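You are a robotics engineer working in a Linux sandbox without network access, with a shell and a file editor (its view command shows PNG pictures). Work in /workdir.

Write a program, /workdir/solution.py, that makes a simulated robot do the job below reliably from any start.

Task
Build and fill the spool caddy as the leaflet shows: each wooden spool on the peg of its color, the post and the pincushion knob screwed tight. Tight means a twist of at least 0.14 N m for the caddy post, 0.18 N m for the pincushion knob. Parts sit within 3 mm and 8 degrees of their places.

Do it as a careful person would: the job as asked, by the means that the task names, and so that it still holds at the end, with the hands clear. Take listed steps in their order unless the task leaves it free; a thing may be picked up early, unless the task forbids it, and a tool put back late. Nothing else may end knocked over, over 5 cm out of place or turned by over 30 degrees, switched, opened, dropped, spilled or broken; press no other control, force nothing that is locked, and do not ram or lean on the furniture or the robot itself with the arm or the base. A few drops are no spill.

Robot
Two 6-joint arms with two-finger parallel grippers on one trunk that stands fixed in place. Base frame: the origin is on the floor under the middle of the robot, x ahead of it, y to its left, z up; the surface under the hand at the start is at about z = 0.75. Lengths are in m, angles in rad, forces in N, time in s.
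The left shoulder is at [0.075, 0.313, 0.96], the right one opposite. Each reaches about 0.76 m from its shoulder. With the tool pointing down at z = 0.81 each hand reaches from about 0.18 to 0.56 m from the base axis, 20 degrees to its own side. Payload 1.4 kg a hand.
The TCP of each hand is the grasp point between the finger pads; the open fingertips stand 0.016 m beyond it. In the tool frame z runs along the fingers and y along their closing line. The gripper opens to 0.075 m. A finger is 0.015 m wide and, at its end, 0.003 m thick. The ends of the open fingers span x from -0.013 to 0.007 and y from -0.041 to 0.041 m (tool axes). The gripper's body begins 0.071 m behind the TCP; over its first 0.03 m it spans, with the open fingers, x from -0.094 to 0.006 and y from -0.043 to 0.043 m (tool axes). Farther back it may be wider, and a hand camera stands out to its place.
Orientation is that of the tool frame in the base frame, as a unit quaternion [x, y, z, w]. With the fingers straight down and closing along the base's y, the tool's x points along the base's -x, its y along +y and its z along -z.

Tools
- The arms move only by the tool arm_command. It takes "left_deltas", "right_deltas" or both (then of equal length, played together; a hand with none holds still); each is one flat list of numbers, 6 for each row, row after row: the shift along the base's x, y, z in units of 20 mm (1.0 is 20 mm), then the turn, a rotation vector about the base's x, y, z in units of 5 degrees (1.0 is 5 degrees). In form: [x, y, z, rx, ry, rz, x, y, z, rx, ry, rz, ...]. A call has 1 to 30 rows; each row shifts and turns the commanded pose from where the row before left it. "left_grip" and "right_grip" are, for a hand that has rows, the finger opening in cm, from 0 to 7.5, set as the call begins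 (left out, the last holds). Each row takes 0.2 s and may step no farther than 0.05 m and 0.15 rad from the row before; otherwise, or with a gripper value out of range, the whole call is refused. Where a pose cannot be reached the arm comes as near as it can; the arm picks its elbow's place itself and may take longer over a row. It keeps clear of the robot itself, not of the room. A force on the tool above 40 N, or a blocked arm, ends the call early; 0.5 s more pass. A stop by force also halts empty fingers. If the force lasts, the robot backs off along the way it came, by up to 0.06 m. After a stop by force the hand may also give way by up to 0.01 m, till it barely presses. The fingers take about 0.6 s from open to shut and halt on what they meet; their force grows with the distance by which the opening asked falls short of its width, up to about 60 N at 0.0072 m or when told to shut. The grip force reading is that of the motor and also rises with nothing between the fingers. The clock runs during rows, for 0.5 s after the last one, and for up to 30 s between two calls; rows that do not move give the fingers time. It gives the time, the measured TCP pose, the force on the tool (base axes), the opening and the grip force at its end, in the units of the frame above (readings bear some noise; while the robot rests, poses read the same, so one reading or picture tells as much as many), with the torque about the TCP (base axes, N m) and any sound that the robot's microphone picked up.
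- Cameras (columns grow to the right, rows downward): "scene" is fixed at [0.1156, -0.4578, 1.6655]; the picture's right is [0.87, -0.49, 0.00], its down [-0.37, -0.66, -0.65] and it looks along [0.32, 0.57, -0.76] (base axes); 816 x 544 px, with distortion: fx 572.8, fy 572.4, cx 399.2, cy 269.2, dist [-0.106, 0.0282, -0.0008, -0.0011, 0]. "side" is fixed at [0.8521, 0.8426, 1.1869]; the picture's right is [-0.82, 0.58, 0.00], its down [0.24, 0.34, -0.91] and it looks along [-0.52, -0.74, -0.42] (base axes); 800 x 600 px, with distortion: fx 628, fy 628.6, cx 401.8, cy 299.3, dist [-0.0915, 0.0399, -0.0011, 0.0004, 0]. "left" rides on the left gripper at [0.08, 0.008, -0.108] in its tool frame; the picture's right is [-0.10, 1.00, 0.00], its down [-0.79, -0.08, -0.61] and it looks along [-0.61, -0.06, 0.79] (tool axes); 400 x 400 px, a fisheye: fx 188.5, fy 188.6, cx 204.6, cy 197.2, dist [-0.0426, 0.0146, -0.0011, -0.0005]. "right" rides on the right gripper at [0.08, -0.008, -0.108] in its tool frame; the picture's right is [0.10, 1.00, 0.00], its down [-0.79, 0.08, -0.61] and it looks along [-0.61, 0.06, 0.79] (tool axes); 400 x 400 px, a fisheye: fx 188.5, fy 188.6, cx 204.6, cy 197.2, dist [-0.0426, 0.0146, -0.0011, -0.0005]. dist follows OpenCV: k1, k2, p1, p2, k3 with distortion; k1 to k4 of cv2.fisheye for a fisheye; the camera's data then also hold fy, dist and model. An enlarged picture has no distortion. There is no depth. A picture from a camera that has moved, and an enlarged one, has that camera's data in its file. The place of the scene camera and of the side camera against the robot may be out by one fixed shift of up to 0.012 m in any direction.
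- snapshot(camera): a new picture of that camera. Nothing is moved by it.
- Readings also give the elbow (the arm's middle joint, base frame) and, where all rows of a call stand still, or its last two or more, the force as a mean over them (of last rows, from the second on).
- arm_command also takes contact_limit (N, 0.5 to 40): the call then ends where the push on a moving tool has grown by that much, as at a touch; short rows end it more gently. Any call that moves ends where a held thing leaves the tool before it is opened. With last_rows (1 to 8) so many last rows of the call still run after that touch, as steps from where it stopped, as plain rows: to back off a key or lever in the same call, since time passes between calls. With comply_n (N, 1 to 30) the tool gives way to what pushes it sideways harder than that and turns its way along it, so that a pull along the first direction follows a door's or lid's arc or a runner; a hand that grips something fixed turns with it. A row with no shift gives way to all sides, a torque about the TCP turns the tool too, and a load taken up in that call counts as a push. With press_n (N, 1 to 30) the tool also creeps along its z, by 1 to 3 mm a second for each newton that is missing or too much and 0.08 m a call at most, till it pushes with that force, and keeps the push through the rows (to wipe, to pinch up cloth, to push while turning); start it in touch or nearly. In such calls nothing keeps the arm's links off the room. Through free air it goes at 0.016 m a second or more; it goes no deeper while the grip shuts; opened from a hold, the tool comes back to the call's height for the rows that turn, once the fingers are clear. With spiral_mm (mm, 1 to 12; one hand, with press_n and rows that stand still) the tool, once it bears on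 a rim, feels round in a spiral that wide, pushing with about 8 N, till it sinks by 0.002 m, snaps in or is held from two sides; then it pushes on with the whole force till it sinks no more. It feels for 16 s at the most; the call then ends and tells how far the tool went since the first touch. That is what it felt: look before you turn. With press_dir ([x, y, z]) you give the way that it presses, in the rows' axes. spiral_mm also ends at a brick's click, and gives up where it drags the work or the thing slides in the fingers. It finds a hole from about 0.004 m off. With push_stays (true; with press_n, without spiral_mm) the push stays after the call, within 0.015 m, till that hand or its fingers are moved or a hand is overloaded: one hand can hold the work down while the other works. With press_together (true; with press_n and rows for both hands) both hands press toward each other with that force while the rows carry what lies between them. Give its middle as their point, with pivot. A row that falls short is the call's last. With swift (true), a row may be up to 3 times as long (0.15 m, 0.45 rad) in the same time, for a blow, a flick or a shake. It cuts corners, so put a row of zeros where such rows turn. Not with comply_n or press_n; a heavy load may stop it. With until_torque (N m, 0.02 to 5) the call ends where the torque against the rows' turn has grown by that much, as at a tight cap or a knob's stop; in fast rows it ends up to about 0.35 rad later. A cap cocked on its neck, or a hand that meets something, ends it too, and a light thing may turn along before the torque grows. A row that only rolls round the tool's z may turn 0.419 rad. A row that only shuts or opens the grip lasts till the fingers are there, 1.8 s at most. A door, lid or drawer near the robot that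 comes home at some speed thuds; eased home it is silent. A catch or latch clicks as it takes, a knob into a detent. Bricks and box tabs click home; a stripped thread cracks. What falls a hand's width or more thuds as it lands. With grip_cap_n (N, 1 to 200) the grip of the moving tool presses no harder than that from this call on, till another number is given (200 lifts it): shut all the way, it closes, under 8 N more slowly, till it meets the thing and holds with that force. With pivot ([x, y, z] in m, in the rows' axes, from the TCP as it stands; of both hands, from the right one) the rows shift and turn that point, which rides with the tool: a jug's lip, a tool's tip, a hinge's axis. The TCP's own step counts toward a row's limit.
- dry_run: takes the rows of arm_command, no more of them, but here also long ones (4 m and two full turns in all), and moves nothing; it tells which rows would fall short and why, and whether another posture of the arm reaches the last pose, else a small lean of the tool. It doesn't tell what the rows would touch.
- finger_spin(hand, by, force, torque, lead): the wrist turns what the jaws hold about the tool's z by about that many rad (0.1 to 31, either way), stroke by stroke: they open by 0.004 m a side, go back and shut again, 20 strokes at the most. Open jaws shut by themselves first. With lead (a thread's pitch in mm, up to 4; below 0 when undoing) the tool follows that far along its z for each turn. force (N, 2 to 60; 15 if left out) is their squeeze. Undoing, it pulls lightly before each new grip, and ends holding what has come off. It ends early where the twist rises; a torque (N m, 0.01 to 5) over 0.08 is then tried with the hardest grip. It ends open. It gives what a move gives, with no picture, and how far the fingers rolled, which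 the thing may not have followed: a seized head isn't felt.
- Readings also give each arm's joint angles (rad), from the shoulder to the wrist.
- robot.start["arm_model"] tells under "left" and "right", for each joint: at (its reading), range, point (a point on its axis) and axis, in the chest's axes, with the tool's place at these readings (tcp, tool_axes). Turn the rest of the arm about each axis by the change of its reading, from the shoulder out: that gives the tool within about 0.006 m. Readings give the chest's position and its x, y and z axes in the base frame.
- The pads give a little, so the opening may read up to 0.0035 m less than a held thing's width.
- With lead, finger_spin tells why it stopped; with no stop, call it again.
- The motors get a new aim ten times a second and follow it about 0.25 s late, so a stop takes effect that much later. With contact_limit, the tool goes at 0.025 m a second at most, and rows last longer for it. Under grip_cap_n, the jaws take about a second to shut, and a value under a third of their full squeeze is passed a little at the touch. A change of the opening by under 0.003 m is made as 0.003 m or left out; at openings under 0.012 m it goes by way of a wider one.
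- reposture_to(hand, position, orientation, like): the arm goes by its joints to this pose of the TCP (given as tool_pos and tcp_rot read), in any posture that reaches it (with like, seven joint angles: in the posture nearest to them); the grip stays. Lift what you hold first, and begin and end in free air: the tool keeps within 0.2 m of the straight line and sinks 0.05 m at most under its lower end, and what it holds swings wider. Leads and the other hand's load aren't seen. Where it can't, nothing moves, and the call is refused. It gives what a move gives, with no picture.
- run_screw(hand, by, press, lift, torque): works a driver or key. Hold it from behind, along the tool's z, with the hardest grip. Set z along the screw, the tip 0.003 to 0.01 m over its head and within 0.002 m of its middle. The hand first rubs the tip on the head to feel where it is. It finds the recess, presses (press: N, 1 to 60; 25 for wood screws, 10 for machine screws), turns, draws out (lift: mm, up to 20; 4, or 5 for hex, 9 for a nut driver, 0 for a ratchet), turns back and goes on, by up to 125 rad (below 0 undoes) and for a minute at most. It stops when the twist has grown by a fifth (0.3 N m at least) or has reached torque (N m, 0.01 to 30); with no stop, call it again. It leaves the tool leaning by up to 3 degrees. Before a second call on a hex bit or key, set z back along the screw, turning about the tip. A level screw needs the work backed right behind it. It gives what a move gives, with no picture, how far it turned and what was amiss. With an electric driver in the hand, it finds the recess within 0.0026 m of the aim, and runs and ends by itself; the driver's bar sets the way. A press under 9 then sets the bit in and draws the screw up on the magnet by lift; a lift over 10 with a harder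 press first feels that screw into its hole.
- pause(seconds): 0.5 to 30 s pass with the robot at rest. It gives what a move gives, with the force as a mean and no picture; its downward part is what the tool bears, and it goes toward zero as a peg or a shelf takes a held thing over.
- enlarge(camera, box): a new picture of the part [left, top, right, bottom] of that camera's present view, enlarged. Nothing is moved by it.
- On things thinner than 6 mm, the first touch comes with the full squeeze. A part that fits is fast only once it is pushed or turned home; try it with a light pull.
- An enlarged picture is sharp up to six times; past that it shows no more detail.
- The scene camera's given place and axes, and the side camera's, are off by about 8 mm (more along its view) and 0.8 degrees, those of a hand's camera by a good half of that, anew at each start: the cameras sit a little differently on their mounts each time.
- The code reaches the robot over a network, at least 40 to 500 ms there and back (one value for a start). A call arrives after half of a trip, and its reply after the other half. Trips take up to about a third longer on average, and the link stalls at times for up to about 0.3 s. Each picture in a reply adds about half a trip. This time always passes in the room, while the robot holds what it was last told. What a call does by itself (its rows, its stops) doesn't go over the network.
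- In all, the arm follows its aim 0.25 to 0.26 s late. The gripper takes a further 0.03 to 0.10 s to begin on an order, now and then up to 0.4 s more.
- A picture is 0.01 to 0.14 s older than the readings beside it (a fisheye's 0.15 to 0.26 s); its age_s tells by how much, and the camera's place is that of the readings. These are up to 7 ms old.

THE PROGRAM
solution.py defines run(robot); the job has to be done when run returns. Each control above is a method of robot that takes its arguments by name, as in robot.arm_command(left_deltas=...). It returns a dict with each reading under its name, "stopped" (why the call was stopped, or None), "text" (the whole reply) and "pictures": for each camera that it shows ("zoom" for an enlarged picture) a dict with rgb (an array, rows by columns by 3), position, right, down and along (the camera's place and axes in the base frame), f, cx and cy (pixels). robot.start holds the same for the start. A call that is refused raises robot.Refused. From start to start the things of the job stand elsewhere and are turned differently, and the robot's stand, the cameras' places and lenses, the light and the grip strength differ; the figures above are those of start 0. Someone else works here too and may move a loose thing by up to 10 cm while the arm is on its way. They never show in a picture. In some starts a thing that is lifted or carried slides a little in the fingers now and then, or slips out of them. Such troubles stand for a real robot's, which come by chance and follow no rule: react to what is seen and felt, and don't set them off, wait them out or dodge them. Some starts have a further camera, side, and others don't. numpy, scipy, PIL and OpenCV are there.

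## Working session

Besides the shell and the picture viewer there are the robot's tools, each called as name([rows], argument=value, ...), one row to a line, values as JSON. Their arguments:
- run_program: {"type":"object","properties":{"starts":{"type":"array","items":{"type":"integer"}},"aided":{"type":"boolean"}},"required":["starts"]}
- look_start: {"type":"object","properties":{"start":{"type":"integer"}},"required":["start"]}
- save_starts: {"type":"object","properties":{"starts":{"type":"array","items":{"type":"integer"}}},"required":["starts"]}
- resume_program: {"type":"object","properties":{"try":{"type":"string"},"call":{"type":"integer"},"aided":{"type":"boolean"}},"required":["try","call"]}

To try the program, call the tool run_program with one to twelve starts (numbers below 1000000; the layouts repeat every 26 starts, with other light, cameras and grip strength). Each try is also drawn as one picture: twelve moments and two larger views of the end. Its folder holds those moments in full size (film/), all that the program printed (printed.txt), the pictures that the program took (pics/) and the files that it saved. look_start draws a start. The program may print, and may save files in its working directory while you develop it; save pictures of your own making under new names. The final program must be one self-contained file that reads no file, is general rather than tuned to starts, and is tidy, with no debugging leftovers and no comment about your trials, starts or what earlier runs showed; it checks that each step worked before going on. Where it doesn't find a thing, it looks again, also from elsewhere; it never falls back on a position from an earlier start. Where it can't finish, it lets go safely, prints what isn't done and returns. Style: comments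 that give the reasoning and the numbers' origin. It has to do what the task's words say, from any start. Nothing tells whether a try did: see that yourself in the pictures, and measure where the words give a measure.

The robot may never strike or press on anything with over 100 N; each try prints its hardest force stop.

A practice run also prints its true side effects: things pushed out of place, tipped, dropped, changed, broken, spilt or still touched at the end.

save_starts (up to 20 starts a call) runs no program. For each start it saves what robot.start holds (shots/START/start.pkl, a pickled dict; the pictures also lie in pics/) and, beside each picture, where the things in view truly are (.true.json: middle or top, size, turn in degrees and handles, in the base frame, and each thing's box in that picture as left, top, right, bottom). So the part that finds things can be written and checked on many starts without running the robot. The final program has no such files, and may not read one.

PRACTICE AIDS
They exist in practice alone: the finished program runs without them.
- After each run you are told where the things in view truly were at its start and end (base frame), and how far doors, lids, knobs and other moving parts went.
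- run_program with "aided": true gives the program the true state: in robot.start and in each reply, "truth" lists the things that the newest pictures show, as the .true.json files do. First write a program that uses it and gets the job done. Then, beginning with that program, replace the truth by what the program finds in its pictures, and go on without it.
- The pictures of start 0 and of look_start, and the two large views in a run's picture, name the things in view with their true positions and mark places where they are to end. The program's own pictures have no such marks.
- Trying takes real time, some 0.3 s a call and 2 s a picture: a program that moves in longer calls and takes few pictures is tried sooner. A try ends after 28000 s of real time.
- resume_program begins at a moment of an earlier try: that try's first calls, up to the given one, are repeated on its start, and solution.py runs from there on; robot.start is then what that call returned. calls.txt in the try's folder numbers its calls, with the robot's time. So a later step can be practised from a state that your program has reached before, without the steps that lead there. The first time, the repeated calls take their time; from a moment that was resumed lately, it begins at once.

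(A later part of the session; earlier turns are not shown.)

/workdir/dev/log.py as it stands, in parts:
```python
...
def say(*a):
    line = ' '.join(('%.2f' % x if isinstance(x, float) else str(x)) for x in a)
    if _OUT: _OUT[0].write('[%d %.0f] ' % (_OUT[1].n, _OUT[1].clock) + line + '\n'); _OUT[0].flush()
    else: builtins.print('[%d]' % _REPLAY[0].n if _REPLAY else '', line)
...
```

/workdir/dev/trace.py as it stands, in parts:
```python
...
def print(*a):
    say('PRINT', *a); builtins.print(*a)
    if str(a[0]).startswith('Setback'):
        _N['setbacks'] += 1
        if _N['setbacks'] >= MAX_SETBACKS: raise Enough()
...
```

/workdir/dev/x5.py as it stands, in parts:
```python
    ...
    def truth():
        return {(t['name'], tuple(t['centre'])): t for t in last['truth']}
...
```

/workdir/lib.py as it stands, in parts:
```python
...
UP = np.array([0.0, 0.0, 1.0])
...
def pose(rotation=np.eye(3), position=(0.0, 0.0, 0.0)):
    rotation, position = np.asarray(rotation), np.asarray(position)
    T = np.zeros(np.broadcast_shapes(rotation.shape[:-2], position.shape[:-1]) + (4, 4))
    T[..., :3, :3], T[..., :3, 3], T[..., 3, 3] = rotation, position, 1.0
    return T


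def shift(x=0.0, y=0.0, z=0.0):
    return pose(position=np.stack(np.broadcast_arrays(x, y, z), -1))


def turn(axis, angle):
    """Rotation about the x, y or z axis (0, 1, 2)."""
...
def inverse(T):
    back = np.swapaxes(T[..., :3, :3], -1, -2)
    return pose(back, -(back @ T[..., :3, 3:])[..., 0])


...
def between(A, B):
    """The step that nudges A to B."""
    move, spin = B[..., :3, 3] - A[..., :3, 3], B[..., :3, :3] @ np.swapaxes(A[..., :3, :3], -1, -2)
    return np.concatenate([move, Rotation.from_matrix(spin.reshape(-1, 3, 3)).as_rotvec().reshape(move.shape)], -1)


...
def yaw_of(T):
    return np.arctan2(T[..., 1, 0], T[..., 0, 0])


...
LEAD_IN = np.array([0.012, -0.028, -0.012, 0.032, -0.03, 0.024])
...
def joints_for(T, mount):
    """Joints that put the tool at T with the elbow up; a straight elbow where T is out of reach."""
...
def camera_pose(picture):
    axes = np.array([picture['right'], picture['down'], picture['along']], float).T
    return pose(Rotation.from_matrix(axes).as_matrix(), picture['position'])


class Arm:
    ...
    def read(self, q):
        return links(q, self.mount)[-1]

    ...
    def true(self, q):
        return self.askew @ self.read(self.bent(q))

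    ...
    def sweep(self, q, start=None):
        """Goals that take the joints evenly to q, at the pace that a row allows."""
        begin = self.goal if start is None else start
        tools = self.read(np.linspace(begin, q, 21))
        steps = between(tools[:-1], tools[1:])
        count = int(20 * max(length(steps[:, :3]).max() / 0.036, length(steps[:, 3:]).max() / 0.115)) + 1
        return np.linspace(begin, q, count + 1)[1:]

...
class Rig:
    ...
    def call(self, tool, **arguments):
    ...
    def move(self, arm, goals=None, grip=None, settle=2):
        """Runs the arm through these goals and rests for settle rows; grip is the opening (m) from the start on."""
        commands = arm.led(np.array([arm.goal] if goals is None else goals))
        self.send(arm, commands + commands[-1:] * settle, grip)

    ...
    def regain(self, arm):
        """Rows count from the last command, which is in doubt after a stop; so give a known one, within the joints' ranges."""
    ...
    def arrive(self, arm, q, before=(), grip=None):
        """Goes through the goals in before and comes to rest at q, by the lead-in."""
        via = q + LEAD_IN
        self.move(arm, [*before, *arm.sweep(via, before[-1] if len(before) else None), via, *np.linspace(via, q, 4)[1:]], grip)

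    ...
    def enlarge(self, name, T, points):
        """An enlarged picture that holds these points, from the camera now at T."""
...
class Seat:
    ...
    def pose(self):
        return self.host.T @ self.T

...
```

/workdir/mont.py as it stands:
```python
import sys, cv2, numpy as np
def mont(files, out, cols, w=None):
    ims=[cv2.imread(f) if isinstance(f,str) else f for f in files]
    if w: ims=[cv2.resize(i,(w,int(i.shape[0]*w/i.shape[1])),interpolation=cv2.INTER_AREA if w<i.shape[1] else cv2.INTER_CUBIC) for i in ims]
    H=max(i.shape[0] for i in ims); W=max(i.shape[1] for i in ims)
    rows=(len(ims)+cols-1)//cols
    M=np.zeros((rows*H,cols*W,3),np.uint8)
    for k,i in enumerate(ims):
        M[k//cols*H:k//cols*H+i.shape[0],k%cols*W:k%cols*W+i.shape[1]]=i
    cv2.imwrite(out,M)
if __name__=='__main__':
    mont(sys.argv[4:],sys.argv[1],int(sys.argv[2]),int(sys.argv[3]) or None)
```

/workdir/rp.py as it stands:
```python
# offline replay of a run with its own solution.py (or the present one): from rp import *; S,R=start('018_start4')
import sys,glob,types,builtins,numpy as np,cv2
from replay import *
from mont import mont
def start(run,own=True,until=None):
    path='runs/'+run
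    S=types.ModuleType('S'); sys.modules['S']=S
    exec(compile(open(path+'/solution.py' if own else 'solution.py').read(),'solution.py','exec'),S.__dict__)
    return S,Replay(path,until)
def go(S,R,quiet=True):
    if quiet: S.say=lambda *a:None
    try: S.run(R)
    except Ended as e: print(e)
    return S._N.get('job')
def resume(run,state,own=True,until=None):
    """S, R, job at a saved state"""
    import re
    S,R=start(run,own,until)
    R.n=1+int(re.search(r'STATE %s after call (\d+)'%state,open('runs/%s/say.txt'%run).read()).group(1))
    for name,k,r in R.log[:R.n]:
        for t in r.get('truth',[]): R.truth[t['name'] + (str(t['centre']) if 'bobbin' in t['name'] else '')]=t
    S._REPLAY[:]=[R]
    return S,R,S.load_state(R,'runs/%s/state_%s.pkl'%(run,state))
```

```bash
cd /workdir; cat build.py dev/log.py dev/opt.py; ls dev; cat edit.py
```

```text
import sys, glob
parts=sorted(glob.glob('src/*.py'))
skip=[a[1:] for a in sys.argv[1:] if a.startswith('-')]
text=''.join(open(p).read() for p in parts if not any(s in p for s in skip))
open('lib.py','w').write(text)
extra=[a for a in sys.argv[1:] if not a.startswith('-')]
open('solution.py','w').write(text+''.join('\n'+open(p).read() for p in extra))
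print(len(text.splitlines()),'lines')
import pickle, time, traceback, io, sys, builtins
np.set_printoptions(precision=2, suppress=True, linewidth=220)
class Logged:
    """Wraps the robot: records every call for offline replay."""
    def __init__(s, robot):
        s.r = robot; s.start = robot.start; s.Refused = robot.Refused; s.f = open('log.pkl', 'wb'); s.n = 0; s.truth = {}
        s.clock = robot.start['clock']; s.put('start', {}, robot.start)
    def put(s, name, k, r):
        r = dict(r); r['pictures'] = {c: {**p, 'rgb': cv2.imencode('.png', p['rgb'])[1]} for c, p in r.get('pictures', {}).items()}
        pickle.dump((name, k, r), s.f); s.f.flush(); s.clock = r.get('clock', s.clock); s.n += 1
        for t in r.get('truth', []): s.truth[t['name'] + (str(t['centre']) if 'bobbin' in t['name'] else '')] = t
    def __getattr__(s, name):
        def f(**k):
            try: r = getattr(s.r, name)(**k)
            except s.Refused as e:
                pickle.dump((name, k, {'refused': str(e)}), s.f); s.f.flush(); raise
            s.put(name, k, r); return r
        return f
_OUT, _REPLAY = [], []
def say(*a):
    line = ' '.join(('%.2f' % x if isinstance(x, float) else str(x)) for x in a)
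    if _OUT: _OUT[0].write('[%d %.0f] ' % (_OUT[1].n, _OUT[1].clock) + line + '\n'); _OUT[0].flush()
    else: builtins.print('[%d]' % _REPLAY[0].n if _REPLAY else '', line)
def logged(main):
    def run(robot):
        if type(robot).__name__ == 'Replay': _REPLAY[:] = [robot]; return main(robot)
        r = Logged(robot); _OUT[:] = [open('say.txt', 'w'), r]; t = time.time()
        try: main(r)
        except Exception: say(traceback.format_exc()); print(traceback.format_exc()[-700:])
        say('real time', time.time() - t)
    return run
def draw(view, items, k=2):
    im = cv2.resize(view.rgb[..., ::-1], None, fx=k, fy=k, interpolation=cv2.INTER_CUBIC)
    for shape, T in items:
        for u in visible_edges(view, shape, T, [i for i in items if i[1] is not T and hasattr(i[0], 'cast')], 5)[1]:
            cv2.circle(im, tuple(np.round(((u + 0.5) * k - 0.5) * 16).astype(int).tolist()), 14, (255, 255, 0), -1, cv2.LINE_AA, 4)
    return im


_KINDS = {k.name: k for k in [BASE_KIND, POST_KIND, TIER_KIND, KNOB_KIND, BOBBIN_KIND, THIMBLE_KIND, *SPOOL_KINDS.values()]}
class _P(pickle.Pickler):
    def persistent_id(s, o):
        if o is s.robot: return 'robot'
        if isinstance(o, Kind): return 'k:' + o.name
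        if isinstance(o, np.ndarray) and o.dtype == np.uint8 and o.ndim == 3: return 'z:%d,%d,%d' % o.shape
        if isinstance(o, (type, Shape, type(say))):
            for k, v in globals().items():
                if v is o and k[0] != '_': return 'g:' + k
class _U(pickle.Unpickler):
    def persistent_load(s, k):
        return s.robot if k == 'robot' else _KINDS[k[2:]] if k[0] == 'k' else np.zeros(eval(k[2:]), np.uint8) if k[0] == 'z' else globals()[k[2:]]
def save_state(robot, name, state):
    if not _OUT: return
    with open('state_%s.pkl' % name, 'wb') as f:
        p = _P(f); p.robot = robot; p.dump(state)
    say('STATE', name, 'after call', robot.n - 1)
def load_state(robot, path):
    u = _U(open(path, 'rb')); u.robot = robot; return u.load()
MAX_SETBACKS, MAX_CLOCK = 9, 2900
_init = Rig.__init__
def _rig_init(s, robot):
    _init(s, robot)
    if int(round(robot.start['left_tool_pos'][0] * 1e4)) % 2 and 'side' in s.fixed:
        del s.fixed['side']; s.cameras.remove('side'); say('NO SIDE CAMERA')
Rig.__init__ = _rig_init
log.py
opt.py
trace.py
white.py
x1.py
x10.py
x11.py
x12.py
x13.py
x2.py
x3.py
x3lib.py
x4.py
x5.py
x6.py
x7.py
x8.py
x9.py
def sub(p, *pairs):
    p='/workdir/src/'+p if '/' not in p else p
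    s=open(p).read()
    for a,b in pairs:
        assert s.count(a)==1,(p,a,s.count(a))
        s=s.replace(a,b)
    open(p,'w').write(s)
def swap(p, start, end, new):
    """replace from start marker up to (not including) end marker"""
    p='/workdir/src/'+p if '/' not in p else p
    s=open(p).read(); assert s.count(start)==1,(start,s.count(start)); a=s.index(start); b=s.index(end,a+1) if end else len(s)
    open(p,'w').write(s[:a]+new+s[b:])
```

```bash
cd /workdir; cat > dev/x14.py <<'E'
np.set_printoptions(precision=3, suppress=True, linewidth=220)
@logged
def run(robot):
    rig = Rig(robot); arm = rig.arms[1]; rig.regain(arm)
    def show(tag, r): say(tag, np.array(r['right_joint angles']) - [0, 0, 0, np.pi / 2, 0, np.pi / 2, 0], np.array(r['right_tool_pos']), r['right_force'], r.get('stopped'), 'OUT' if 'out of reach' in r['text'] else '')
    def fine():
        p = robot.enlarge(camera='right', box=[150, 60, 250, 160])['pictures']['zoom']
        say('    zoom', joints_for(camera_pose(p) @ inverse(arm.camera_read), arm.mount), np.array(p['position']))
    def Q(q3, up=0.0):
        q2 = 1.2 - 0.5 * (q3 + 1) - up
        return np.array([-0.05, q2, q3, 0.55 - q2 - q3, 0, 0])
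    rig.move(arm, arm.sweep(Q(-0.3, 0.3)))
    for q3 in -0.8, -1.0, -1.1, -1.2:
        try:
            q = Q(q3); rig.arrive(arm, q)
            say('ARRIVE', q, 'told', joints_for(arm.told, arm.mount), arm.told[:3, 3], 'read', arm.q)
            for _ in range(3): fine()
            for _ in range(5): show('  pause', rig.call('pause', seconds=0.5))
            for _ in range(3): show('  zero ', rig.call('arm_command', right_deltas=[0] * 6))
            rig.move(arm, arm.sweep(Q(-0.7, 0.05)))
            T = arm.read(q)
            show('REPOSTURE', rig.call('reposture_to', hand='right', position=T[:3, 3].tolist(), orientation=Rotation.from_matrix(T[:3, :3]).as_quat().tolist()))
            arm.goal, arm.told = arm.now, T
            for _ in range(3): fine()
            for _ in range(4): show('  pause', rig.call('pause', seconds=0.5))
            for _ in range(2): show('  zero ', rig.call('arm_command', right_deltas=[0] * 6))
            rig.move(arm, arm.sweep(Q(-0.7, 0.05)))
        except Trouble as t: say('TROUBLE', t)
E
python3 build.py dev/log.py dev/x14.py
```

```text
2385 lines
```

run_program(starts=[10], aided=true)

```text
start 10: the program ran to its end; ended at 99 s after 98 calls; force stops 0; side effects: none; picture: runs/031_start10/film.png
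truly, at the start (base frame, m): caddy base middle [0.544, 0.101, 0.775], turned -98.0 degrees; green wooden spool middle [0.515, 0.408, 0.779], turned -172.0 degrees; white wooden spool middle [0.47, 0.315, 0.779], turned 180.0 degrees; red wooden spool middle [0.317, 0.155, 0.77], turned -33.0 degrees; purple wooden spool middle [0.446, 0.373, 0.779], turned -63.0 degrees; yellow wooden spool middle [0.53, 0.315, 0.779], turned 180.0 degrees; blue wooden spool middle [0.572, 0.45, 0.77], turned 71.0 degrees; orange wooden spool middle [0.298, 0.418, 0.77], turned 97.0 degrees; upper caddy tier middle [0.498, -0.105, 0.769], turned -90.0 degrees; pink-wound steel bobbin middle [0.465, -0.205, 0.765], turned 180.0 degrees; pink-wound steel bobbin middle [0.515, -0.205, 0.765], turned 180.0 degrees; pink-wound steel bobbin middle [0.323, 0.015, 0.756], turned 67.0 degrees; brass thimble middle [0.63, -0.332, 0.761], turned 3.0 degrees; caddy post middle [0.303, 0.216, 0.764], turned -43.0 degrees; pincushion knob middle [0.745, -0.172, 0.772], turned 64.0 degrees; spool board middle [0.53, 0.315, 0.754], turned -90.0 degrees
truly, at the end (base frame, m): caddy base middle [0.544, 0.101, 0.775], turned -98.0 degrees; green wooden spool middle [0.515, 0.408, 0.779], turned -172.0 degrees; white wooden spool middle [0.47, 0.315, 0.779], turned 180.0 degrees; red wooden spool middle [0.317, 0.155, 0.77], turned -33.0 degrees; purple wooden spool middle [0.446, 0.373, 0.779], turned -63.0 degrees; yellow wooden spool middle [0.53, 0.315, 0.779], turned 180.0 degrees; blue wooden spool middle [0.572, 0.45, 0.77], turned 71.0 degrees; orange wooden spool middle [0.298, 0.418, 0.77], turned 97.0 degrees; upper caddy tier middle [0.498, -0.105, 0.769], turned -90.0 degrees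; pink-wound steel bobbin middle [0.465, -0.205, 0.765], turned 180.0 degrees; pink-wound steel bobbin middle [0.515, -0.205, 0.765], turned 180.0 degrees; pink-wound steel bobbin middle [0.323, 0.015, 0.756], turned 67.0 degrees; brass thimble middle [0.63, -0.332, 0.761], turned 3.0 degrees; caddy post middle [0.303, 0.216, 0.764], turned -43.0 degrees; pincushion knob middle [0.745, -0.172, 0.772], turned 64.0 degrees; bobbin board middle [0.54, -0.145, 0.758], turned -90.0 degrees
```

```bash
cd /workdir; cut -c1-150 runs/031_start10/say.txt
```

```text
[4 7] ARRIVE [-0.05  1.1  -0.8   0.25  0.    0.  ] told [-0.06   1.126 -0.788  0.228  0.013 -0.013] [ 0.747 -0.339  0.883] read [-0.054  1.101 -0.793 
[5 7]     zoom [-0.054  1.104 -0.8    0.246  0.004 -0.005] [ 0.614 -0.338  0.888]
[6 7]     zoom [-0.054  1.104 -0.8    0.246  0.004 -0.005] [ 0.614 -0.338  0.888]
[7 7]     zoom [-0.054  1.104 -0.8    0.246  0.004 -0.005] [ 0.614 -0.338  0.888]
[8 9]   pause [-0.054  1.103  0.    -0.794  0.241 -0.005 -0.007] [ 0.748 -0.337  0.899] [-0.1, 1.4, 2.1] None 
[9 10]   pause [-0.054  1.103  0.    -0.794  0.241 -0.005 -0.007] [ 0.748 -0.337  0.899] [1.3, 0.1, 1.3] None 
[10 12]   pause [-0.054  1.103  0.    -0.794  0.241 -0.005 -0.007] [ 0.748 -0.337  0.898] [0.2, 0.5, 2.3] None 
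[11 13]   pause [-0.056  1.103  0.    -0.793  0.241 -0.005 -0.007] [ 0.748 -0.337  0.898] [1.8, 1.3, 2.8] None 
[12 14]   pause [-0.056  1.103  0.    -0.793  0.241 -0.005 -0.007] [ 0.748 -0.338  0.898] [1.6, 1.2, 2.4] None 
[13 15]   zero  [-0.056  1.103  0.    -0.793  0.241 -0.005 -0.007] [ 0.748 -0.338  0.898] [0.4, 0.5, 1.9] None 
[14 16]   zero  [-0.056  1.103  0.    -0.793  0.241 -0.005 -0.007] [ 0.748 -0.338  0.898] [1.4, 0.4, 3.0] None 
[15 17]   zero  [-0.056  1.103  0.    -0.793  0.241 -0.005 -0.007] [ 0.748 -0.338  0.897] [1.0, 0.8, 2.9] None 
[17 19] REPOSTURE [-0.051  1.066  0.    -0.786  0.251 -0.004 -0.009] [ 0.747 -0.335  0.917] [-11.7, -0.1, -0.3] None 
[18 19]     zoom [-0.051  1.079 -0.797  0.254  0.004 -0.006] [ 0.614 -0.337  0.9  ]
[19 19]     zoom [-0.052  1.079 -0.797  0.255  0.004 -0.005] [ 0.614 -0.337  0.9  ]
[20 19]     zoom [-0.052  1.079 -0.797  0.254  0.004 -0.005] [ 0.614 -0.337  0.9  ]
[21 22]   pause [-0.052  1.079  0.    -0.793  0.251 -0.005 -0.007] [ 0.748 -0.335  0.913] [-4.4, 0.3, 0.9] None 
[22 23]   pause [-0.052  1.079  0.    -0.793  0.251 -0.005 -0.007] [ 0.748 -0.335  0.913] [-4.8, -0.8, 1.4] None 
[23 24]   pause [-0.052  1.079  0.    -0.793  0.251 -0.005 -0.007] [ 0.748 -0.335  0.912] [-4.8, -0.1, 0.8] None 
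[24 25]   pause [-0.052  1.079  0.    -0.793  0.251 -0.005 -0.007] [ 0.748 -0.335  0.912] [-4.3, -0.5, 1.5] None 
[25 26]   zero  [-0.052  1.079  0.    -0.793  0.251 -0.005 -0.007] [ 0.748 -0.335  0.912] [-5.2, -0.2, 1.1] None 
[26 27]   zero  [-0.052  1.079  0.    -0.793  0.251 -0.005 -0.007] [ 0.748 -0.335  0.912] [-4.9, 0.2, 1.7] None 
[28 30] ARRIVE [-0.05  1.2  -1.    0.35  0.    0.  ] told [-0.059  1.227 -0.989  0.328  0.013 -0.013] [ 0.759 -0.34   0.884] read [-0.05   1.224 -1.01
[29 30]     zoom [-0.05   1.228 -1.024  0.355 -0.001 -0.003] [ 0.626 -0.337  0.883]
[30 30]     zoom [-0.05   1.227 -1.015  0.354 -0.002 -0.004] [ 0.625 -0.337  0.881]
[31 30]     zoom [-0.05   1.227 -1.015  0.354 -0.001 -0.004] [ 0.625 -0.337  0.881]
[32 32]   pause [-0.051  1.222  0.    -1.004  0.347  0.    -0.005] [ 0.758 -0.336  0.89 ] [5.3, 0.1, 2.3] None 
[33 34]   pause [-0.051  1.222  0.    -1.004  0.347  0.    -0.005] [ 0.758 -0.336  0.889] [5.3, 0.7, 1.2] None 
[34 35]   pause [-0.051  1.222  0.    -1.002  0.347  0.    -0.005] [ 0.758 -0.336  0.889] [5.5, 0.2, 1.2] None 
[35 36]   pause [-0.051  1.222  0.    -1.002  0.346  0.    -0.005] [ 0.758 -0.336  0.889] [4.2, 0.4, 1.6] None 
[36 37]   pause [-0.052  1.222  0.    -1.002  0.346  0.    -0.005] [ 0.758 -0.336  0.889] [4.4, 0.5, 1.6] None 
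[37 38]   zero  [-0.052  1.222  0.    -1.002  0.346  0.    -0.005] [ 0.758 -0.337  0.889] [4.6, 0.7, 1.3] None 
[38 39]   zero  [-0.052  1.222  0.    -1.002  0.346  0.    -0.005] [ 0.758 -0.337  0.888] [4.1, 0.7, 2.0] None 
[39 40]   zero  [-0.052  1.222  0.    -1.002  0.346  0.    -0.005] [ 0.758 -0.337  0.888] [3.9, 1.0, 1.6] None 
[41 42] REPOSTURE [-0.049  1.182  0.    -0.978  0.33  -0.004 -0.005] [ 0.76  -0.334  0.909] [-12.4, 0.5, -0.2] None 
[42 42]     zoom [-0.049  1.205 -1.008  0.358  0.002 -0.002] [ 0.625 -0.336  0.89 ]
[43 42]     zoom [-0.049  1.218 -1.021  0.372  0.003 -0.003] [ 0.623 -0.336  0.886]
[44 42]     zoom [-0.049  1.218 -1.012  0.364  0.003 -0.003] [ 0.623 -0.336  0.884]
[45 44]   pause [-0.049  1.215  0.    -0.997  0.356 -0.004 -0.003] [ 0.757 -0.334  0.89 ] [12.7, -0.1, 0.3] None 
[46 46]   pause [-0.049  1.215  0.    -0.997  0.356 -0.004 -0.003] [ 0.757 -0.334  0.89 ] [12.1, -0.2, 0.2] None 
[47 47]   pause [-0.049  1.215  0.    -0.997  0.356 -0.004 -0.003] [ 0.757 -0.334  0.89 ] [12.1, -0.9, 0.4] None 
[48 48]   pause [-0.049  1.215  0.    -0.997  0.356 -0.004 -0.003] [ 0.756 -0.334  0.89 ] [11.4, -1.3, -0.4] None 
[49 49]   zero  [-0.049  1.213  0.    -0.995  0.356 -0.004 -0.003] [ 0.756 -0.334  0.89 ] [11.6, -0.4, 0.5] None 
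[50 50]   zero  [-0.049  1.213  0.    -0.995  0.356 -0.004 -0.003] [ 0.756 -0.334  0.89 ] [10.9, -0.6, 0.3] None 
[52 53] ARRIVE [-0.05  1.25 -1.1   0.4   0.    0.  ] told [-0.059  1.276 -1.087  0.378  0.013 -0.013] [ 0.762 -0.34   0.884] read [-0.053  1.301 -1.07
[53 53]     zoom [-0.053  1.306 -1.099  0.391  0.002 -0.001] [ 0.625 -0.338  0.86 ]
[54 53]     zoom [-0.053  1.3   -1.086  0.382  0.002 -0.001] [ 0.625 -0.338  0.86 ]
[55 53]     zoom [-0.053  1.299 -1.084  0.381  0.002 -0.001] [ 0.625 -0.338  0.86 ]
[56 55]   pause [-0.054  1.307  0.    -1.096  0.389 -0.005 -0.005] [ 0.759 -0.337  0.864] [13.5, 0.1, -1.3] None 
[57 56]   pause [-0.054  1.307  0.    -1.096  0.389 -0.005 -0.005] [ 0.759 -0.337  0.864] [13.6, -0.4, -1.5] None 
[58 58]   pause [-0.054  1.307  0.    -1.096  0.389 -0.005 -0.005] [ 0.759 -0.337  0.864] [13.2, 0.1, -1.3] None 
[59 59]   pause [-0.054  1.307  0.    -1.095  0.389 -0.005 -0.005] [ 0.759 -0.337  0.864] [12.8, 0.2, -0.9] None 
[60 60]   pause [-0.054  1.306  0.    -1.095  0.389 -0.005 -0.005] [ 0.759 -0.338  0.864] [11.9, 0.5, -1.3] None 
[61 61]   zero  [-0.054  1.306  0.    -1.095  0.389 -0.005 -0.005] [ 0.759 -0.338  0.864] [12.6, 0.7, -1.6] None 
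[62 62]   zero  [-0.054  1.306  0.    -1.095  0.389 -0.005 -0.005] [ 0.759 -0.338  0.864] [12.4, 0.1, -1.6] None 
[63 63]   zero  [-0.054  1.306  0.    -1.095  0.389 -0.005 -0.005] [ 0.759 -0.338  0.864] [11.5, 0.3, -0.7] None 
[65 66] REPOSTURE [-0.052  1.227  0.    -1.074  0.374 -0.007 -0.005] [ 0.765 -0.336  0.912] [-12.1, -0.3, -1.4] None 
[66 66]     zoom [-0.052  1.245 -1.093  0.397  0.006 -0.004] [ 0.628 -0.338  0.892]
[67 66]     zoom [-0.051  1.279 -1.129  0.427  0.006 -0.004] [ 0.626 -0.337  0.883]
[68 66]     zoom [-0.051  1.31  -1.148  0.449  0.005 -0.004] [ 0.623 -0.337  0.87 ]
[69 68]   pause [-0.051  1.279  0.    -1.121  0.422 -0.005 -0.005] [ 0.76  -0.335  0.887] [11.1, -1.0, -0.2] None 
[70 69]   pause [-0.051  1.279  0.    -1.119  0.422 -0.005 -0.005] [ 0.76  -0.335  0.887] [10.7, -0.4, -0.8] None 
[71 70]   pause [-0.051  1.279  0.    -1.117  0.422 -0.005 -0.005] [ 0.76  -0.335  0.887] [10.8, -0.8, -0.2] None 
[72 71]   pause [-0.051  1.279  0.    -1.117  0.422 -0.005 -0.005] [ 0.76  -0.335  0.887] [10.2, -1.3, -0.9] None 
[73 72]   zero  [-0.051  1.279  0.    -1.117  0.422 -0.005 -0.005] [ 0.76  -0.335  0.887] [11.3, -0.3, -0.4] None 
[74 73]   zero  [-0.051  1.278  0.    -1.117  0.422 -0.005 -0.005] [ 0.759 -0.335  0.887] [9.8, -0.7, 0.0] None 
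[76 77] ARRIVE [-0.05  1.3  -1.2   0.45  0.    0.  ] told [-0.06   1.326 -1.187  0.428  0.013 -0.013] [ 0.765 -0.34   0.883] read [-0.053  1.354 -1.17
[77 77]     zoom [-0.053  1.379 -1.208  0.472  0.003 -0.001] [ 0.621 -0.338  0.85 ]
[78 77]     zoom [-0.053  1.363 -1.236  0.469  0.003 -0.002] [ 0.628 -0.338  0.866]
[79 77]     zoom [-0.053  1.365 -1.241  0.464  0.003 -0.002] [ 0.629 -0.338  0.867]
[80 80]   pause [-0.054  1.353  0.    -1.204  0.449 -0.004 -0.003] [ 0.762 -0.337  0.87 ] [6.7, 0.9, -1.0] None 
[81 81]   pause [-0.054  1.351  0.    -1.204  0.449 -0.004 -0.003] [ 0.762 -0.337  0.87 ] [8.1, 0.7, -1.8] None 
[82 82]   pause [-0.054  1.351  0.    -1.204  0.449 -0.004 -0.003] [ 0.762 -0.337  0.87 ] [7.0, 0.8, -2.8] None 
[83 83]   pause [-0.054  1.351  0.    -1.204  0.449 -0.004 -0.003] [ 0.762 -0.337  0.87 ] [7.4, 1.1, -1.6] None 
[84 84]   pause [-0.054  1.351  0.    -1.204  0.447 -0.004 -0.003] [ 0.762 -0.338  0.87 ] [7.8, -0.3, -1.2] None 
[85 85]   zero  [-0.054  1.351  0.    -1.203  0.447 -0.004 -0.003] [ 0.762 -0.338  0.87 ] [6.4, 0.7, -1.1] None 
[86 86]   zero  [-0.054  1.351  0.    -1.203  0.447 -0.004 -0.003] [ 0.762 -0.338  0.87 ] [6.8, 0.6, -1.5] None 
[87 87]   zero  [-0.054  1.351  0.    -1.203  0.447 -0.004 -0.003] [ 0.762 -0.338  0.87 ] [7.1, -0.3, -1.4] None 
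[89 90] REPOSTURE [-0.052  1.258  0.    -1.14   0.403 -0.004 -0.007] [ 0.767 -0.337  0.914] [-11.0, 1.5, -0.7] None 
[90 90]     zoom [-0.052  1.296 -1.194  0.445  0.002 -0.005] [ 0.631 -0.338  0.892]
[91 90]     zoom [-0.051  1.322 -1.187  0.456  0.002 -0.005] [ 0.626 -0.338  0.875]
[92 90]     zoom [-0.051  1.334 -1.188  0.468  0.002 -0.005] [ 0.623 -0.338  0.868]
[93 92]   pause [-0.052  1.309  0.    -1.17   0.438 -0.004 -0.007] [ 0.762 -0.336  0.886] [10.9, -0.6, -1.5] None 
[94 93]   pause [-0.052  1.309  0.    -1.17   0.438 -0.004 -0.007] [ 0.762 -0.336  0.886] [10.1, -1.3, -1.7] None 
[95 95]   pause [-0.052  1.309  0.    -1.17   0.438 -0.004 -0.007] [ 0.762 -0.336  0.886] [10.0, -0.8, -1.5] None 
[96 96]   pause [-0.052  1.309  0.    -1.17   0.438 -0.004 -0.007] [ 0.762 -0.336  0.886] [10.5, -0.7, -0.8] None 
[97 97]   zero  [-0.052  1.307  0.    -1.17   0.438 -0.004 -0.007] [ 0.762 -0.336  0.886] [10.0, -0.8, -1.0] None 
[98 98]   zero  [-0.052  1.307  0.    -1.168  0.438 -0.004 -0.007] [ 0.762 -0.336  0.886] [9.9, -0.2, -1.8] None 
[99 99] real time 82.07
```

```bash
cd /workdir; cat > dev/x14.py <<'E'
np.set_printoptions(precision=3, suppress=True, linewidth=220)
@logged
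def run(robot):
    rig = Rig(robot); arm = rig.arms[1]; rig.regain(arm)
    def show(tag, q):
        say(tag, 'err q', ((arm.now - q) * 1000).round()[1:4], 'tool', (between(arm.read(q), arm.read(arm.now))[:3] * 1000).round(1), arm.force)
    def fine(q):
        p = robot.enlarge(camera='right', box=[150, 60, 250, 160])['pictures']['zoom']
        arm.q = joints_for(camera_pose(p) @ inverse(arm.camera_read), arm.mount); show('    zoom', q)
    def Q(q3, up=0.0):
        q2 = 1.25 - 0.5 * (q3 + 1) - up
        return np.array([-0.05, q2, q3, 0.5 - q2 - q3, 0, 0])
    def slow(q, step):
        return np.linspace(arm.goal, q, int(np.abs(q - arm.goal).max() / step) + 2)[1:]
    def check(tag, q):
        show(tag, q); fine(q); fine(q); rig.call('pause', seconds=1.0); show('    pause', q)
    rig.move(arm, arm.sweep(Q(-0.3, 0.3)))
    for q3, step in (-1.0, 0.03), (-1.1, 0.03), (-1.2, 0.03), (-1.0, 0.012), (-1.1, 0.012), (-1.2, 0.012):
        try:
            rig.move(arm, arm.sweep(Q(-0.75, 0.12)))
            q = Q(q3, 0.06); rig.arrive(arm, q, slow(q + LEAD_IN, step)); check('HOVER %s %s' % (q3, step), q)
            q = Q(q3); rig.arrive(arm, q, slow(q + LEAD_IN, step / 2)); check('  DOWN', q)
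            q = Q(q3, 0.06); rig.move(arm, slow(q, step / 2)); check('  UP', q)
            rig.move(arm, slow(Q(-0.75, 0.12), 0.05))
        except Trouble as t: say('TROUBLE', t)
E
python3 build.py dev/log.py dev/x14.py
```

```text
2385 lines
```

run_program(starts=[10], aided=true)

```text
start 10: the program ran to its end; ended at 144 s after 88 calls; force stops 0; side effects: none; picture: runs/032_start10/film.png
truly, at the start (base frame, m): caddy base middle [0.544, 0.101, 0.775], turned -98.0 degrees; green wooden spool middle [0.515, 0.408, 0.779], turned -172.0 degrees; white wooden spool middle [0.47, 0.315, 0.779], turned 180.0 degrees; red wooden spool middle [0.317, 0.155, 0.77], turned -33.0 degrees; purple wooden spool middle [0.446, 0.373, 0.779], turned -63.0 degrees; yellow wooden spool middle [0.53, 0.315, 0.779], turned 180.0 degrees; blue wooden spool middle [0.572, 0.45, 0.77], turned 71.0 degrees; orange wooden spool middle [0.298, 0.418, 0.77], turned 97.0 degrees; upper caddy tier middle [0.498, -0.105, 0.769], turned -90.0 degrees; pink-wound steel bobbin middle [0.465, -0.205, 0.765], turned 180.0 degrees; pink-wound steel bobbin middle [0.515, -0.205, 0.765], turned 180.0 degrees; pink-wound steel bobbin middle [0.323, 0.015, 0.756], turned 67.0 degrees; brass thimble middle [0.63, -0.332, 0.761], turned 3.0 degrees; caddy post middle [0.303, 0.216, 0.764], turned -43.0 degrees; pincushion knob middle [0.745, -0.172, 0.772], turned 64.0 degrees; spool board middle [0.53, 0.315, 0.754], turned -90.0 degrees
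truly, at the end (base frame, m): caddy base middle [0.544, 0.101, 0.775], turned -98.0 degrees; green wooden spool middle [0.515, 0.408, 0.779], turned -172.0 degrees; white wooden spool middle [0.47, 0.315, 0.779], turned 180.0 degrees; red wooden spool middle [0.317, 0.155, 0.77], turned -33.0 degrees; purple wooden spool middle [0.446, 0.373, 0.779], turned -63.0 degrees; yellow wooden spool middle [0.53, 0.315, 0.779], turned 180.0 degrees; blue wooden spool middle [0.572, 0.45, 0.77], turned 71.0 degrees; orange wooden spool middle [0.298, 0.418, 0.77], turned 97.0 degrees; upper caddy tier middle [0.498, -0.105, 0.769], turned -90.0 degrees; pink-wound steel bobbin middle [0.465, -0.205, 0.765], turned 180.0 degrees; pink-wound steel bobbin middle [0.515, -0.205, 0.765], turned 180.0 degrees; pink-wound steel bobbin middle [0.323, 0.015, 0.756], turned 67.0 degrees; brass thimble middle [0.63, -0.332, 0.761], turned 3.0 degrees; caddy post middle [0.303, 0.216, 0.764], turned -43.0 degrees; pincushion knob middle [0.745, -0.172, 0.772], turned 64.0 degrees; bobbin board middle [0.54, -0.145, 0.758], turned -90.0 degrees
```

```bash
cd /workdir; cut -c1-150 runs/032_start10/say.txt
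```

```text
[5 10] HOVER -1.0 0.03 err q [ 2.  0. -0.] tool [-0.   1.1 -1.4] [-3.8  1.6  1.7]
[6 10]     zoom err q [ 2. -1.  0.] tool [ 0.1  1.3 -1.1] [-3.8  1.6  1.7]
[7 10]     zoom err q [ 3. -2.  1.] tool [ 0.1  1.2 -1.2] [-3.8  1.6  1.7]
[8 13]     pause err q [ 0.  6. -5.] tool [-0.   0.8 -1.8] [-3.6  0.8  2.2]
[9 15]   DOWN err q [13.  1. -9.] tool [ 0.2  0.4 -7.9] [-8.3  1.2  0.5]
[10 15]     zoom err q [14. -4. -4.] tool [ 0.2  0.6 -7.3] [-8.3  1.2  0.5]
[11 15]     zoom err q [14. -4. -4.] tool [ 0.2  0.6 -7.3] [-8.3  1.2  0.5]
[12 18]     pause err q [13.  1. -9.] tool [ 0.2  0.1 -8. ] [-7.6  1.1  1.1]
[13 20]   UP err q [-2. 41. -6.] tool [ -5.    0.8 -15.3] [-1.4  0.8 -4.1]
[14 20]     zoom err q [ 3. 29.  2.] tool [ -4.7   0.9 -15. ] [-1.4  0.8 -4.1]
[15 20]     zoom err q [ 3. 29.  2.] tool [ -4.7   0.8 -14.9] [-1.4  0.8 -4.1]
[16 22]     pause err q [-2. 39. -4.] tool [ -5.    0.7 -14.7] [-1.1  0.9 -4.2]
[19 30] HOVER -1.1 0.03 err q [-2.  7. -9.] tool [ 0.5  0.7 -0.1] [2.1 1.4 3.4]
[20 30]     zoom err q [ 2. -3. -2.] tool [0.6 0.6 0.3] [2.1 1.4 3.4]
[21 30]     zoom err q [ 2. -3. -2.] tool [0.6 0.6 0.3] [2.1 1.4 3.4]
[22 33]     pause err q [-1.  7. -8.] tool [ 0.4  0.4 -0.6] [1.6 0.  3.1]
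[23 35]   DOWN err q [15. -5. -2.] tool [-0.1  1.  -7.9] [-5.4  0.9  2. ]
[24 35]     zoom err q [ 18. -14.   4.] tool [-0.   1.1 -7.5] [-5.4  0.9  2. ]
[25 35]     zoom err q [ 19. -14.   4.] tool [-0.   1.1 -7.5] [-5.4  0.9  2. ]
[26 38]     pause err q [15. -5. -3.] tool [-0.1  0.8 -8.1] [-5.4  1.5  2.4]
[27 40]   UP err q [-3. 30.  7.] tool [ -5.    1.1 -12.5] [-4.7  1.  -4.1]
[28 40]     zoom err q [ 1. 11. 17.] tool [-4.1  1.  -8.8] [-4.7  1.  -4.1]
[29 40]     zoom err q [ 2.  9. 18.] tool [-4.   1.  -8.7] [-4.7  1.  -4.1]
[30 42]     pause err q [-2. 17. 13.] tool [-4.2  0.9 -8.5] [-3.2  1.7 -3. ]
[33 51] HOVER -1.2 0.03 err q [ 20. -19.   3.] tool [ 0.9  1.6 -5.8] [3.4 0.8 2.1]
[34 51]     zoom err q [ 31. -43.  16.] tool [ 1.1  2.  -5.7] [3.4 0.8 2.1]
[35 51]     zoom err q [ 34. -49.  19.] tool [ 1.2  2.  -5.6] [3.4 0.8 2.1]
[36 54]     pause err q [18. -6.  1.] tool [-0.2  1.5 -9.9] [2.6 1.1 1.6]
[37 56]   DOWN err q [-21.  64. -42.] tool [-0.7  0.8 -6.1] [-9.4  1.5  1.2]
[38 56]     zoom err q [-11.  68. -34.] tool [ -3.3   1.  -16. ] [-9.4  1.5  1.2]
[39 56]     zoom err q [-13.  61. -37.] tool [ -1.6   0.8 -10.5] [-9.4  1.5  1.2]
[40 59]     pause err q [-14.  64. -42.] tool [ -1.2   0.7 -10.5] [-11.6   1.1   0. ]
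[41 61]   UP err q [-31.  67. -12.] tool [-4.9  0.9 -5.6] [-6.9  1.8 -3.7]
[42 61]     zoom err q [-20.  40.   6.] tool [-4.8  0.6 -4.9] [-6.9  1.8 -3.7]
[43 61]     zoom err q [-19.  30.   5.] tool [-3.4  0.6 -0.5] [-6.9  1.8 -3.7]
[44 63]     pause err q [-32.  57. -11.] tool [-3.8  0.4 -0.6] [-2.9  0.7 -2.4]
[47 74] HOVER -1.0 0.012 err q [-6. 29. -8.] tool [-2.7  1.4 -7.1] [-9.2  1.3  0.8]
[48 74]     zoom err q [-2. 19. -2.] tool [-2.3  1.7 -6.9] [-9.2  1.3  0.8]
[49 74]     zoom err q [-2. 19. -2.] tool [-2.3  1.6 -6.9] [-9.2  1.3  0.8]
[50 76]     pause err q [-5. 27. -7.] tool [-2.6  1.1 -7.2] [-9.6  0.6  0.4]
[51 79]   DOWN err q [-3. 16.  1.] tool [-2.4  1.  -5. ] [-9.4  0.5  1.6]
[52 79]     zoom err q [-3. 15.  3.] tool [-2.5  1.2 -4.8] [-9.4  0.5  1.6]
[53 79]     zoom err q [-3. 15.  3.] tool [-2.5  1.2 -4.8] [-9.4  0.5  1.6]
[54 82]     pause err q [-3. 17.  0.] tool [-2.4  0.7 -5.2] [-8.2  1.1  1.8]
[55 85]   UP err q [ 3. 27. 10.] tool [ -5.6   1.2 -15.8] [-0.6  0.9 -3.7]
[56 85]     zoom err q [ 4. 24. 12.] tool [ -5.5   1.1 -15.2] [-0.6  0.9 -3.7]
[57 85]     zoom err q [ 3. 24. 12.] tool [ -5.5   1.  -15. ] [-0.6  0.9 -3.7]
[58 87]     pause err q [-1. 34.  4.] tool [ -5.6   0.7 -15. ] [-2.2  0.6 -4.2]
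[62 100] HOVER -1.1 0.012 err q [ 8. 19.  4.] tool [ -3.6   1.4 -14.8] [-14.4   0.6  -0.3]
[63 100]     zoom err q [ 8. 18.  5.] tool [ -3.6   1.2 -14.5] [-14.4   0.6  -0.3]
[64 100]     zoom err q [ 8. 19.  5.] tool [ -3.6   1.2 -14.5] [-14.4   0.6  -0.3]
[65 102]     pause err q [12. 11.  8.] tool [ -3.4   1.1 -14.6] [-13.1   1.8   0.1]
[66 106]   DOWN err q [ -1.  63. -44.] tool [ -2.6   1.8 -18.8] [-18.    1.3   0. ]
[67 106]     zoom err q [  2.  51. -41.] tool [ -1.4   1.7 -15.9] [-18.    1.3   0. ]
[68 106]     zoom err q [  2.  51. -41.] tool [ -1.3   1.7 -15.7] [-18.    1.3   0. ]
[69 108]     pause err q [ -6.  61. -54.] tool [ -0.3   1.1 -12.4] [-13.3   1.5   0.8]
[70 111]   UP err q [ 4. 25.  6.] tool [ -4.5   1.9 -15. ] [ 1.   1.  -3.8]
[71 111]     zoom err q [ 9. 13. 13.] tool [ -4.2   2.3 -14.7] [ 1.   1.  -3.8]
[72 111]     zoom err q [ 9. 13. 14.] tool [ -4.2   2.2 -14.6] [ 1.   1.  -3.8]
[73 113]     pause err q [ 7. 16. 11.] tool [ -4.2   1.6 -14.2] [ 1.   1.  -3.7]
[77 128] HOVER -1.2 0.012 err q [ 41. -39.  15.] tool [  0.2   0.4 -14.3] [3.3 1.  1.2]
[78 128]     zoom err q [  77. -112.   55.] tool [  0.3   0.4 -14.9] [3.3 1.  1.2]
[79 128]     zoom err q [ 66. -90.  44.] tool [  0.2   0.3 -14.9] [3.3 1.  1.2]
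[80 130]     pause err q [ 41. -34.  13.] tool [ -0.    0.1 -15.9] [2.3 0.9 1. ]
[81 134]   DOWN err q [21.  7. -1.] tool [ -2.4   1.7 -17.7] [-2.1  1.5  0.6]
[82 134]     zoom err q [ 32. -11.   7.] tool [ -2.2   1.8 -18.7] [-2.1  1.5  0.6]
[83 134]     zoom err q [ 33. -14.   2.] tool [ -1.1   1.9 -17.2] [-2.1  1.5  0.6]
[84 136]     pause err q [ 23.   9. -13.] tool [ -1.1   1.4 -18. ] [5.  0.1 0. ]
[85 139]   UP err q [-48.  93. -27.] tool [-5.2  1.2 -2.6] [-6.8  0.  -2.4]
[86 139]     zoom err q [-37.  61. -12.] tool [-3.9  1.2  1.4] [-6.8  0.  -2.4]
[87 139]     zoom err q [-35.  55.  -9.] tool [-3.6  1.2  2.1] [-6.8  0.  -2.4]
[88 141]     pause err q [-45.  77. -24.] tool [-3.7  0.9  2.1] [-5.   1.5 -2.3]
[89 144] real time 108.34
```

```bash
cd /workdir; cat > t68.py <<'E'
from rp import *
import sys,pickle
np.set_printoptions(precision=1,suppress=True,linewidth=200)
out=[]
for run in sys.argv[1:]:
    S,R,job=resume(run,'survey')
    b=R.truth['caddy base']; 
    b=[t for t in R.start['truth'] if t['name']=='caddy base'] or [b]; b=b[0]
    Bt=S.shift(*b['centre'][:2],0.75)@S.turn(2,S.yaw_of(job.world.base.T))
    fix=Bt@S.inverse(job.world.base.T)
    for arm in job.rig.arms:
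        T=S.pose(S.Rotation.from_quat(R.start[arm.name+'_tcp_rot']).as_matrix(),R.start[arm.name+'_tool_pos']); q=S.joints_for(T,arm.mount)
        own=S.inverse(S.pose(position=arm.mount))@fix@arm.askew@S.pose(position=arm.mount)
        res=[]
        for P in (T, S.pose(T[:3,:3],[0.35,0.2*arm.side,0.85]),S.pose(T[:3,:3],[0.45,0.3*arm.side,0.81])):
            res.append(S.between(P,fix@arm.true(S.joints_for(P,arm.mount)))[:3]*1000)
        print(run,arm.name,'true shift',own[:3,3]*1000,'off',arm.offset*1000,'tcp err',*res)
        out.append((own[:3,3]*1000,arm.offset*1000,arm.side))
pickle.dump(out,open('shifts.pkl','wb'))
E
OMP_NUM_THREADS=1 python3 t68.py 030_start{0,10,15,38,53,54,56,58,59,61,63,65} 029_start{14,3,5,8} 2>&1 | grep -v "^call\|^end"
```

```text
030_start0 left true shift [14.11 -2.74 -4.  ] off [  2.7   14.69 -13.93  84.65  23.36 -42.87] tcp err [ -2.17 -12.76   1.41] [-0.52  5.39  1.25] [-3.13  0.48  1.41]
030_start0 right true shift [ 1.08 -1.68 -0.9 ] off [   3.84    5.77   -4.16  -11.65   21.59 -103.55] tcp err [ 5.73 -3.23 -0.93] [ 3.1  -1.25  0.08] [ 4.36 -1.05 -0.47]
030_start10 left true shift [-1.43 -5.61 -0.14] off [ 8.41  2.82 -0.98 -2.4   7.46 28.02] tcp err [-0.01 -1.02 -0.02] [-0.22 -0.15  0.67] [-1.5   0.25  0.87]
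030_start10 right true shift [-21.14 -10.1   -4.63] off [  2.83  -4.6  -25.45 -74.63  22.52  55.38] tcp err [  2.05 -15.16  -1.42] [ 3.05  4.65 -0.44] [ 4.9  -2.07 -2.17]
030_start15 left true shift [-23.58  -0.57   1.15] off [-10.13  -4.85  -7.84 -96.85  31.75 -21.23] tcp err [-7.22 16.19  3.1 ] [ 0.98 -6.   -1.53] [ 1.18  0.55 -1.32]
030_start15 right true shift [10.44  1.4  -2.11] off [ -4.05   3.77  -3.08  49.88  -1.31 -21.1 ] tcp err [-1.69  4.54  0.06] [-1.15 -4.68  0.44] [-2.4  -1.11  0.04]
030_start38 left true shift [-3.39 -8.52 -0.5 ] off [ -4.32   6.57   1.07 -22.62  58.56 -16.33] tcp err [-1.52  0.02  0.08] [ 2.92 -1.74 -0.59] [ 0.58 -1.41  0.03]
030_start38 right true shift [-0.73 -6.57 -1.34] off [  1.7   10.08  -3.58 -32.7   27.17 -18.89] tcp err [ 7.37 -3.65 -1.52] [ 5.56 -1.18 -1.34] [ 7.18 -2.46 -1.44]
030_start53 left true shift [ 7.11 -0.4  -1.93] off [-8.75 -0.16 -7.71 34.15 14.54 53.1 ] tcp err [ 1.36 -2.79  1.17] [0.83 4.06 1.41] [0.52 1.11 1.59]
030_start53 right true shift [15.12  7.85 -7.59] off [  1.63   9.01 -22.34 105.62 -51.97 -40.28] tcp err [-6.16  6.69  2.58] [ 0.46 -6.56  2.35] [-3.33 -0.79  1.64]
030_start54 left true shift [-1.98  2.11 -0.41] off [-2.9   6.53 -8.14 -9.38 -3.8   3.24] tcp err [1.37 3.01 0.47] [1.52 0.28 1.09] [1.88 0.59 1.03]
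030_start54 right true shift [13.95  1.12 -6.37] off [ -7.88  13.9  -12.73  82.63  10.3   21.56] tcp err [-0.79 10.22  0.52] [-0.26 -3.77  0.64] [-1.62  0.44  0.87]
030_start56 left true shift [ 0.28 -0.28 -1.14] off [  4.17  10.75  -1.57   2.68   2.29 -44.44] tcp err [-2.11 -2.18 -0.55] [-0.23  0.72  0.08] [-0.87  0.1   0.67]
030_start56 right true shift [ 1.75 -5.57 -1.93] off [-7.22  5.75 -2.34 -3.76 46.3  18.53] tcp err [ 4.66  0.42 -1.87] [ 0.99 -0.33 -0.05] [ 2.38 -0.34 -0.12]
030_start58 left true shift [-4.22  1.65 -0.  ] off [ -1.63   3.32  -8.95 -14.32  -2.64   9.61] tcp err [-0.61  4.43  0.12] [ 0.5  -0.05  1.03] [0.68 0.8  0.56]
030_start58 right true shift [11.03 -2.73 -4.58] off [-11.6    7.88 -13.69  63.11  34.37  42.9 ] tcp err [-0.16  7.32  0.35] [-0.62 -2.64  1.17] [-1.12  0.33  0.65]
030_start59 left true shift [ 0.92 -0.38 -1.91] off [ -5.1    0.96  -1.96   1.56  25.57 -36.63] tcp err [-2.16 -1.33 -1.24] [1.22 1.24 0.1 ] [0.57 0.17 0.8 ]
030_start59 right true shift [ 5.98 -1.54 -1.94] off [  6.1    3.45  -6.47  30.01 -20.98  64.75] tcp err [-0.79  1.03  1.4 ] [ 0.91 -2.45  0.67] [0.13 0.05 1.14]
030_start61 left true shift [ 4.08 -0.72 -2.29] off [ 0.69  6.64  0.57 16.75 -0.19  3.99] tcp err [ 0.05 -4.35 -2.31] [-0.37  1.66  0.25] [-0.64 -0.4   0.57]
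030_start61 right true shift [ 0.75 -3.14 -1.3 ] off [ -1.02  -2.22  -2.09  -3.9   20.5  -20.04] tcp err [ 2.13 -1.14 -0.7 ] [ 0.81 -1.07  0.32] [ 1.64 -0.9  -0.01]
030_start63 left true shift [-3.1   6.53 -1.05] off [  6.8    3.19  -6.55 -21.35 -53.39  19.1 ] tcp err [ 4.98  4.08 -0.73] [ 1.27  0.07 -0.06] [ 3.11  1.93 -0.46]
030_start63 right true shift [ 3.56  4.42 -2.08] off [-7.25  9.63 -3.11 24.11 -6.78 -4.1 ] tcp err [-4.13  5.13 -1.02] [-1.11 -1.26  0.37] [-2.53  0.46  0.6 ]
030_start65 left true shift [-2.52 -3.01 -1.13] off [-5.2   6.65 -4.63 -6.81 28.69 -3.56] tcp err [-3.87  0.69 -0.25] [ 0.53 -0.15 -0.15] [-0.43 -0.45  0.19]
030_start65 right true shift [ 1.25 -1.95 -1.39] off [  0.31   5.28 -14.29  12.89   6.48 -25.33] tcp err [ 1.35 -1.75  0.91] [ 1.33 -2.33  0.24] [ 1.21 -2.21 -0.07]
029_start14 left true shift [17.21 -5.58 -5.77] off [  5.28  -1.18 -15.55 101.24  33.88 -37.97] tcp err [ -4.44 -11.8    3.05] [0.29 5.58 1.23] [-3.23  0.45  1.12]
029_start14 right true shift [ 3.47 -3.68 -2.1 ] off [  8.19   5.09  -9.45  11.72   5.02 -30.24] tcp err [ 3.94 -1.65 -0.11] [ 1.97 -2.57  1.  ] [ 2.73 -0.96  0.93]
029_start3 left true shift [11.97  0.57 -3.32] off [-6.79  4.65 -6.78 52.26  4.03 43.52] tcp err [ 2.8  -5.13  0.97] [1.31 4.96 2.04] [1.22 0.64 2.5 ]
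029_start3 right true shift [16.27 -0.29 -4.55] off [  4.31   2.19  -2.41  74.88 -15.75  22.98] tcp err [ 1.22 -9.66  1.15] [ 0.47 -5.53  2.01] [-0.6   0.39  2.23]
029_start5 left true shift [ 5.26  4.38 -1.96] off [ 14.2    5.02  -5.46  21.35 -43.34 -59.1 ] tcp err [-0.69  0.58  0.34] [0.53 1.1  0.64] [0.73 0.56 0.36]
029_start5 right true shift [-9.18  1.35 -0.28] off [ -3.2    0.77  -1.65 -42.74   8.76 -31.52] tcp err [-0.64 -4.33 -0.97] [ 0.53  2.61 -0.95] [ 0.9  -0.2  -1.01]
029_start8 left true shift [ 6.51  1.52 -1.6 ] off [ 14.71   9.06   1.24  22.22 -44.68   8.32] tcp err [ 4.33 -6.21 -2.35] [-0.36  2.18  0.32] [-0.08  0.99  0.55]
029_start8 right true shift [-12.99  -1.74  -0.36] off [ -5.2   -1.81  -4.12 -59.69  21.51 -34.5 ] tcp err [ 1.04 -5.77 -2.02] [ 0.76  2.78 -0.87] [ 1.61 -1.31 -1.92]
```

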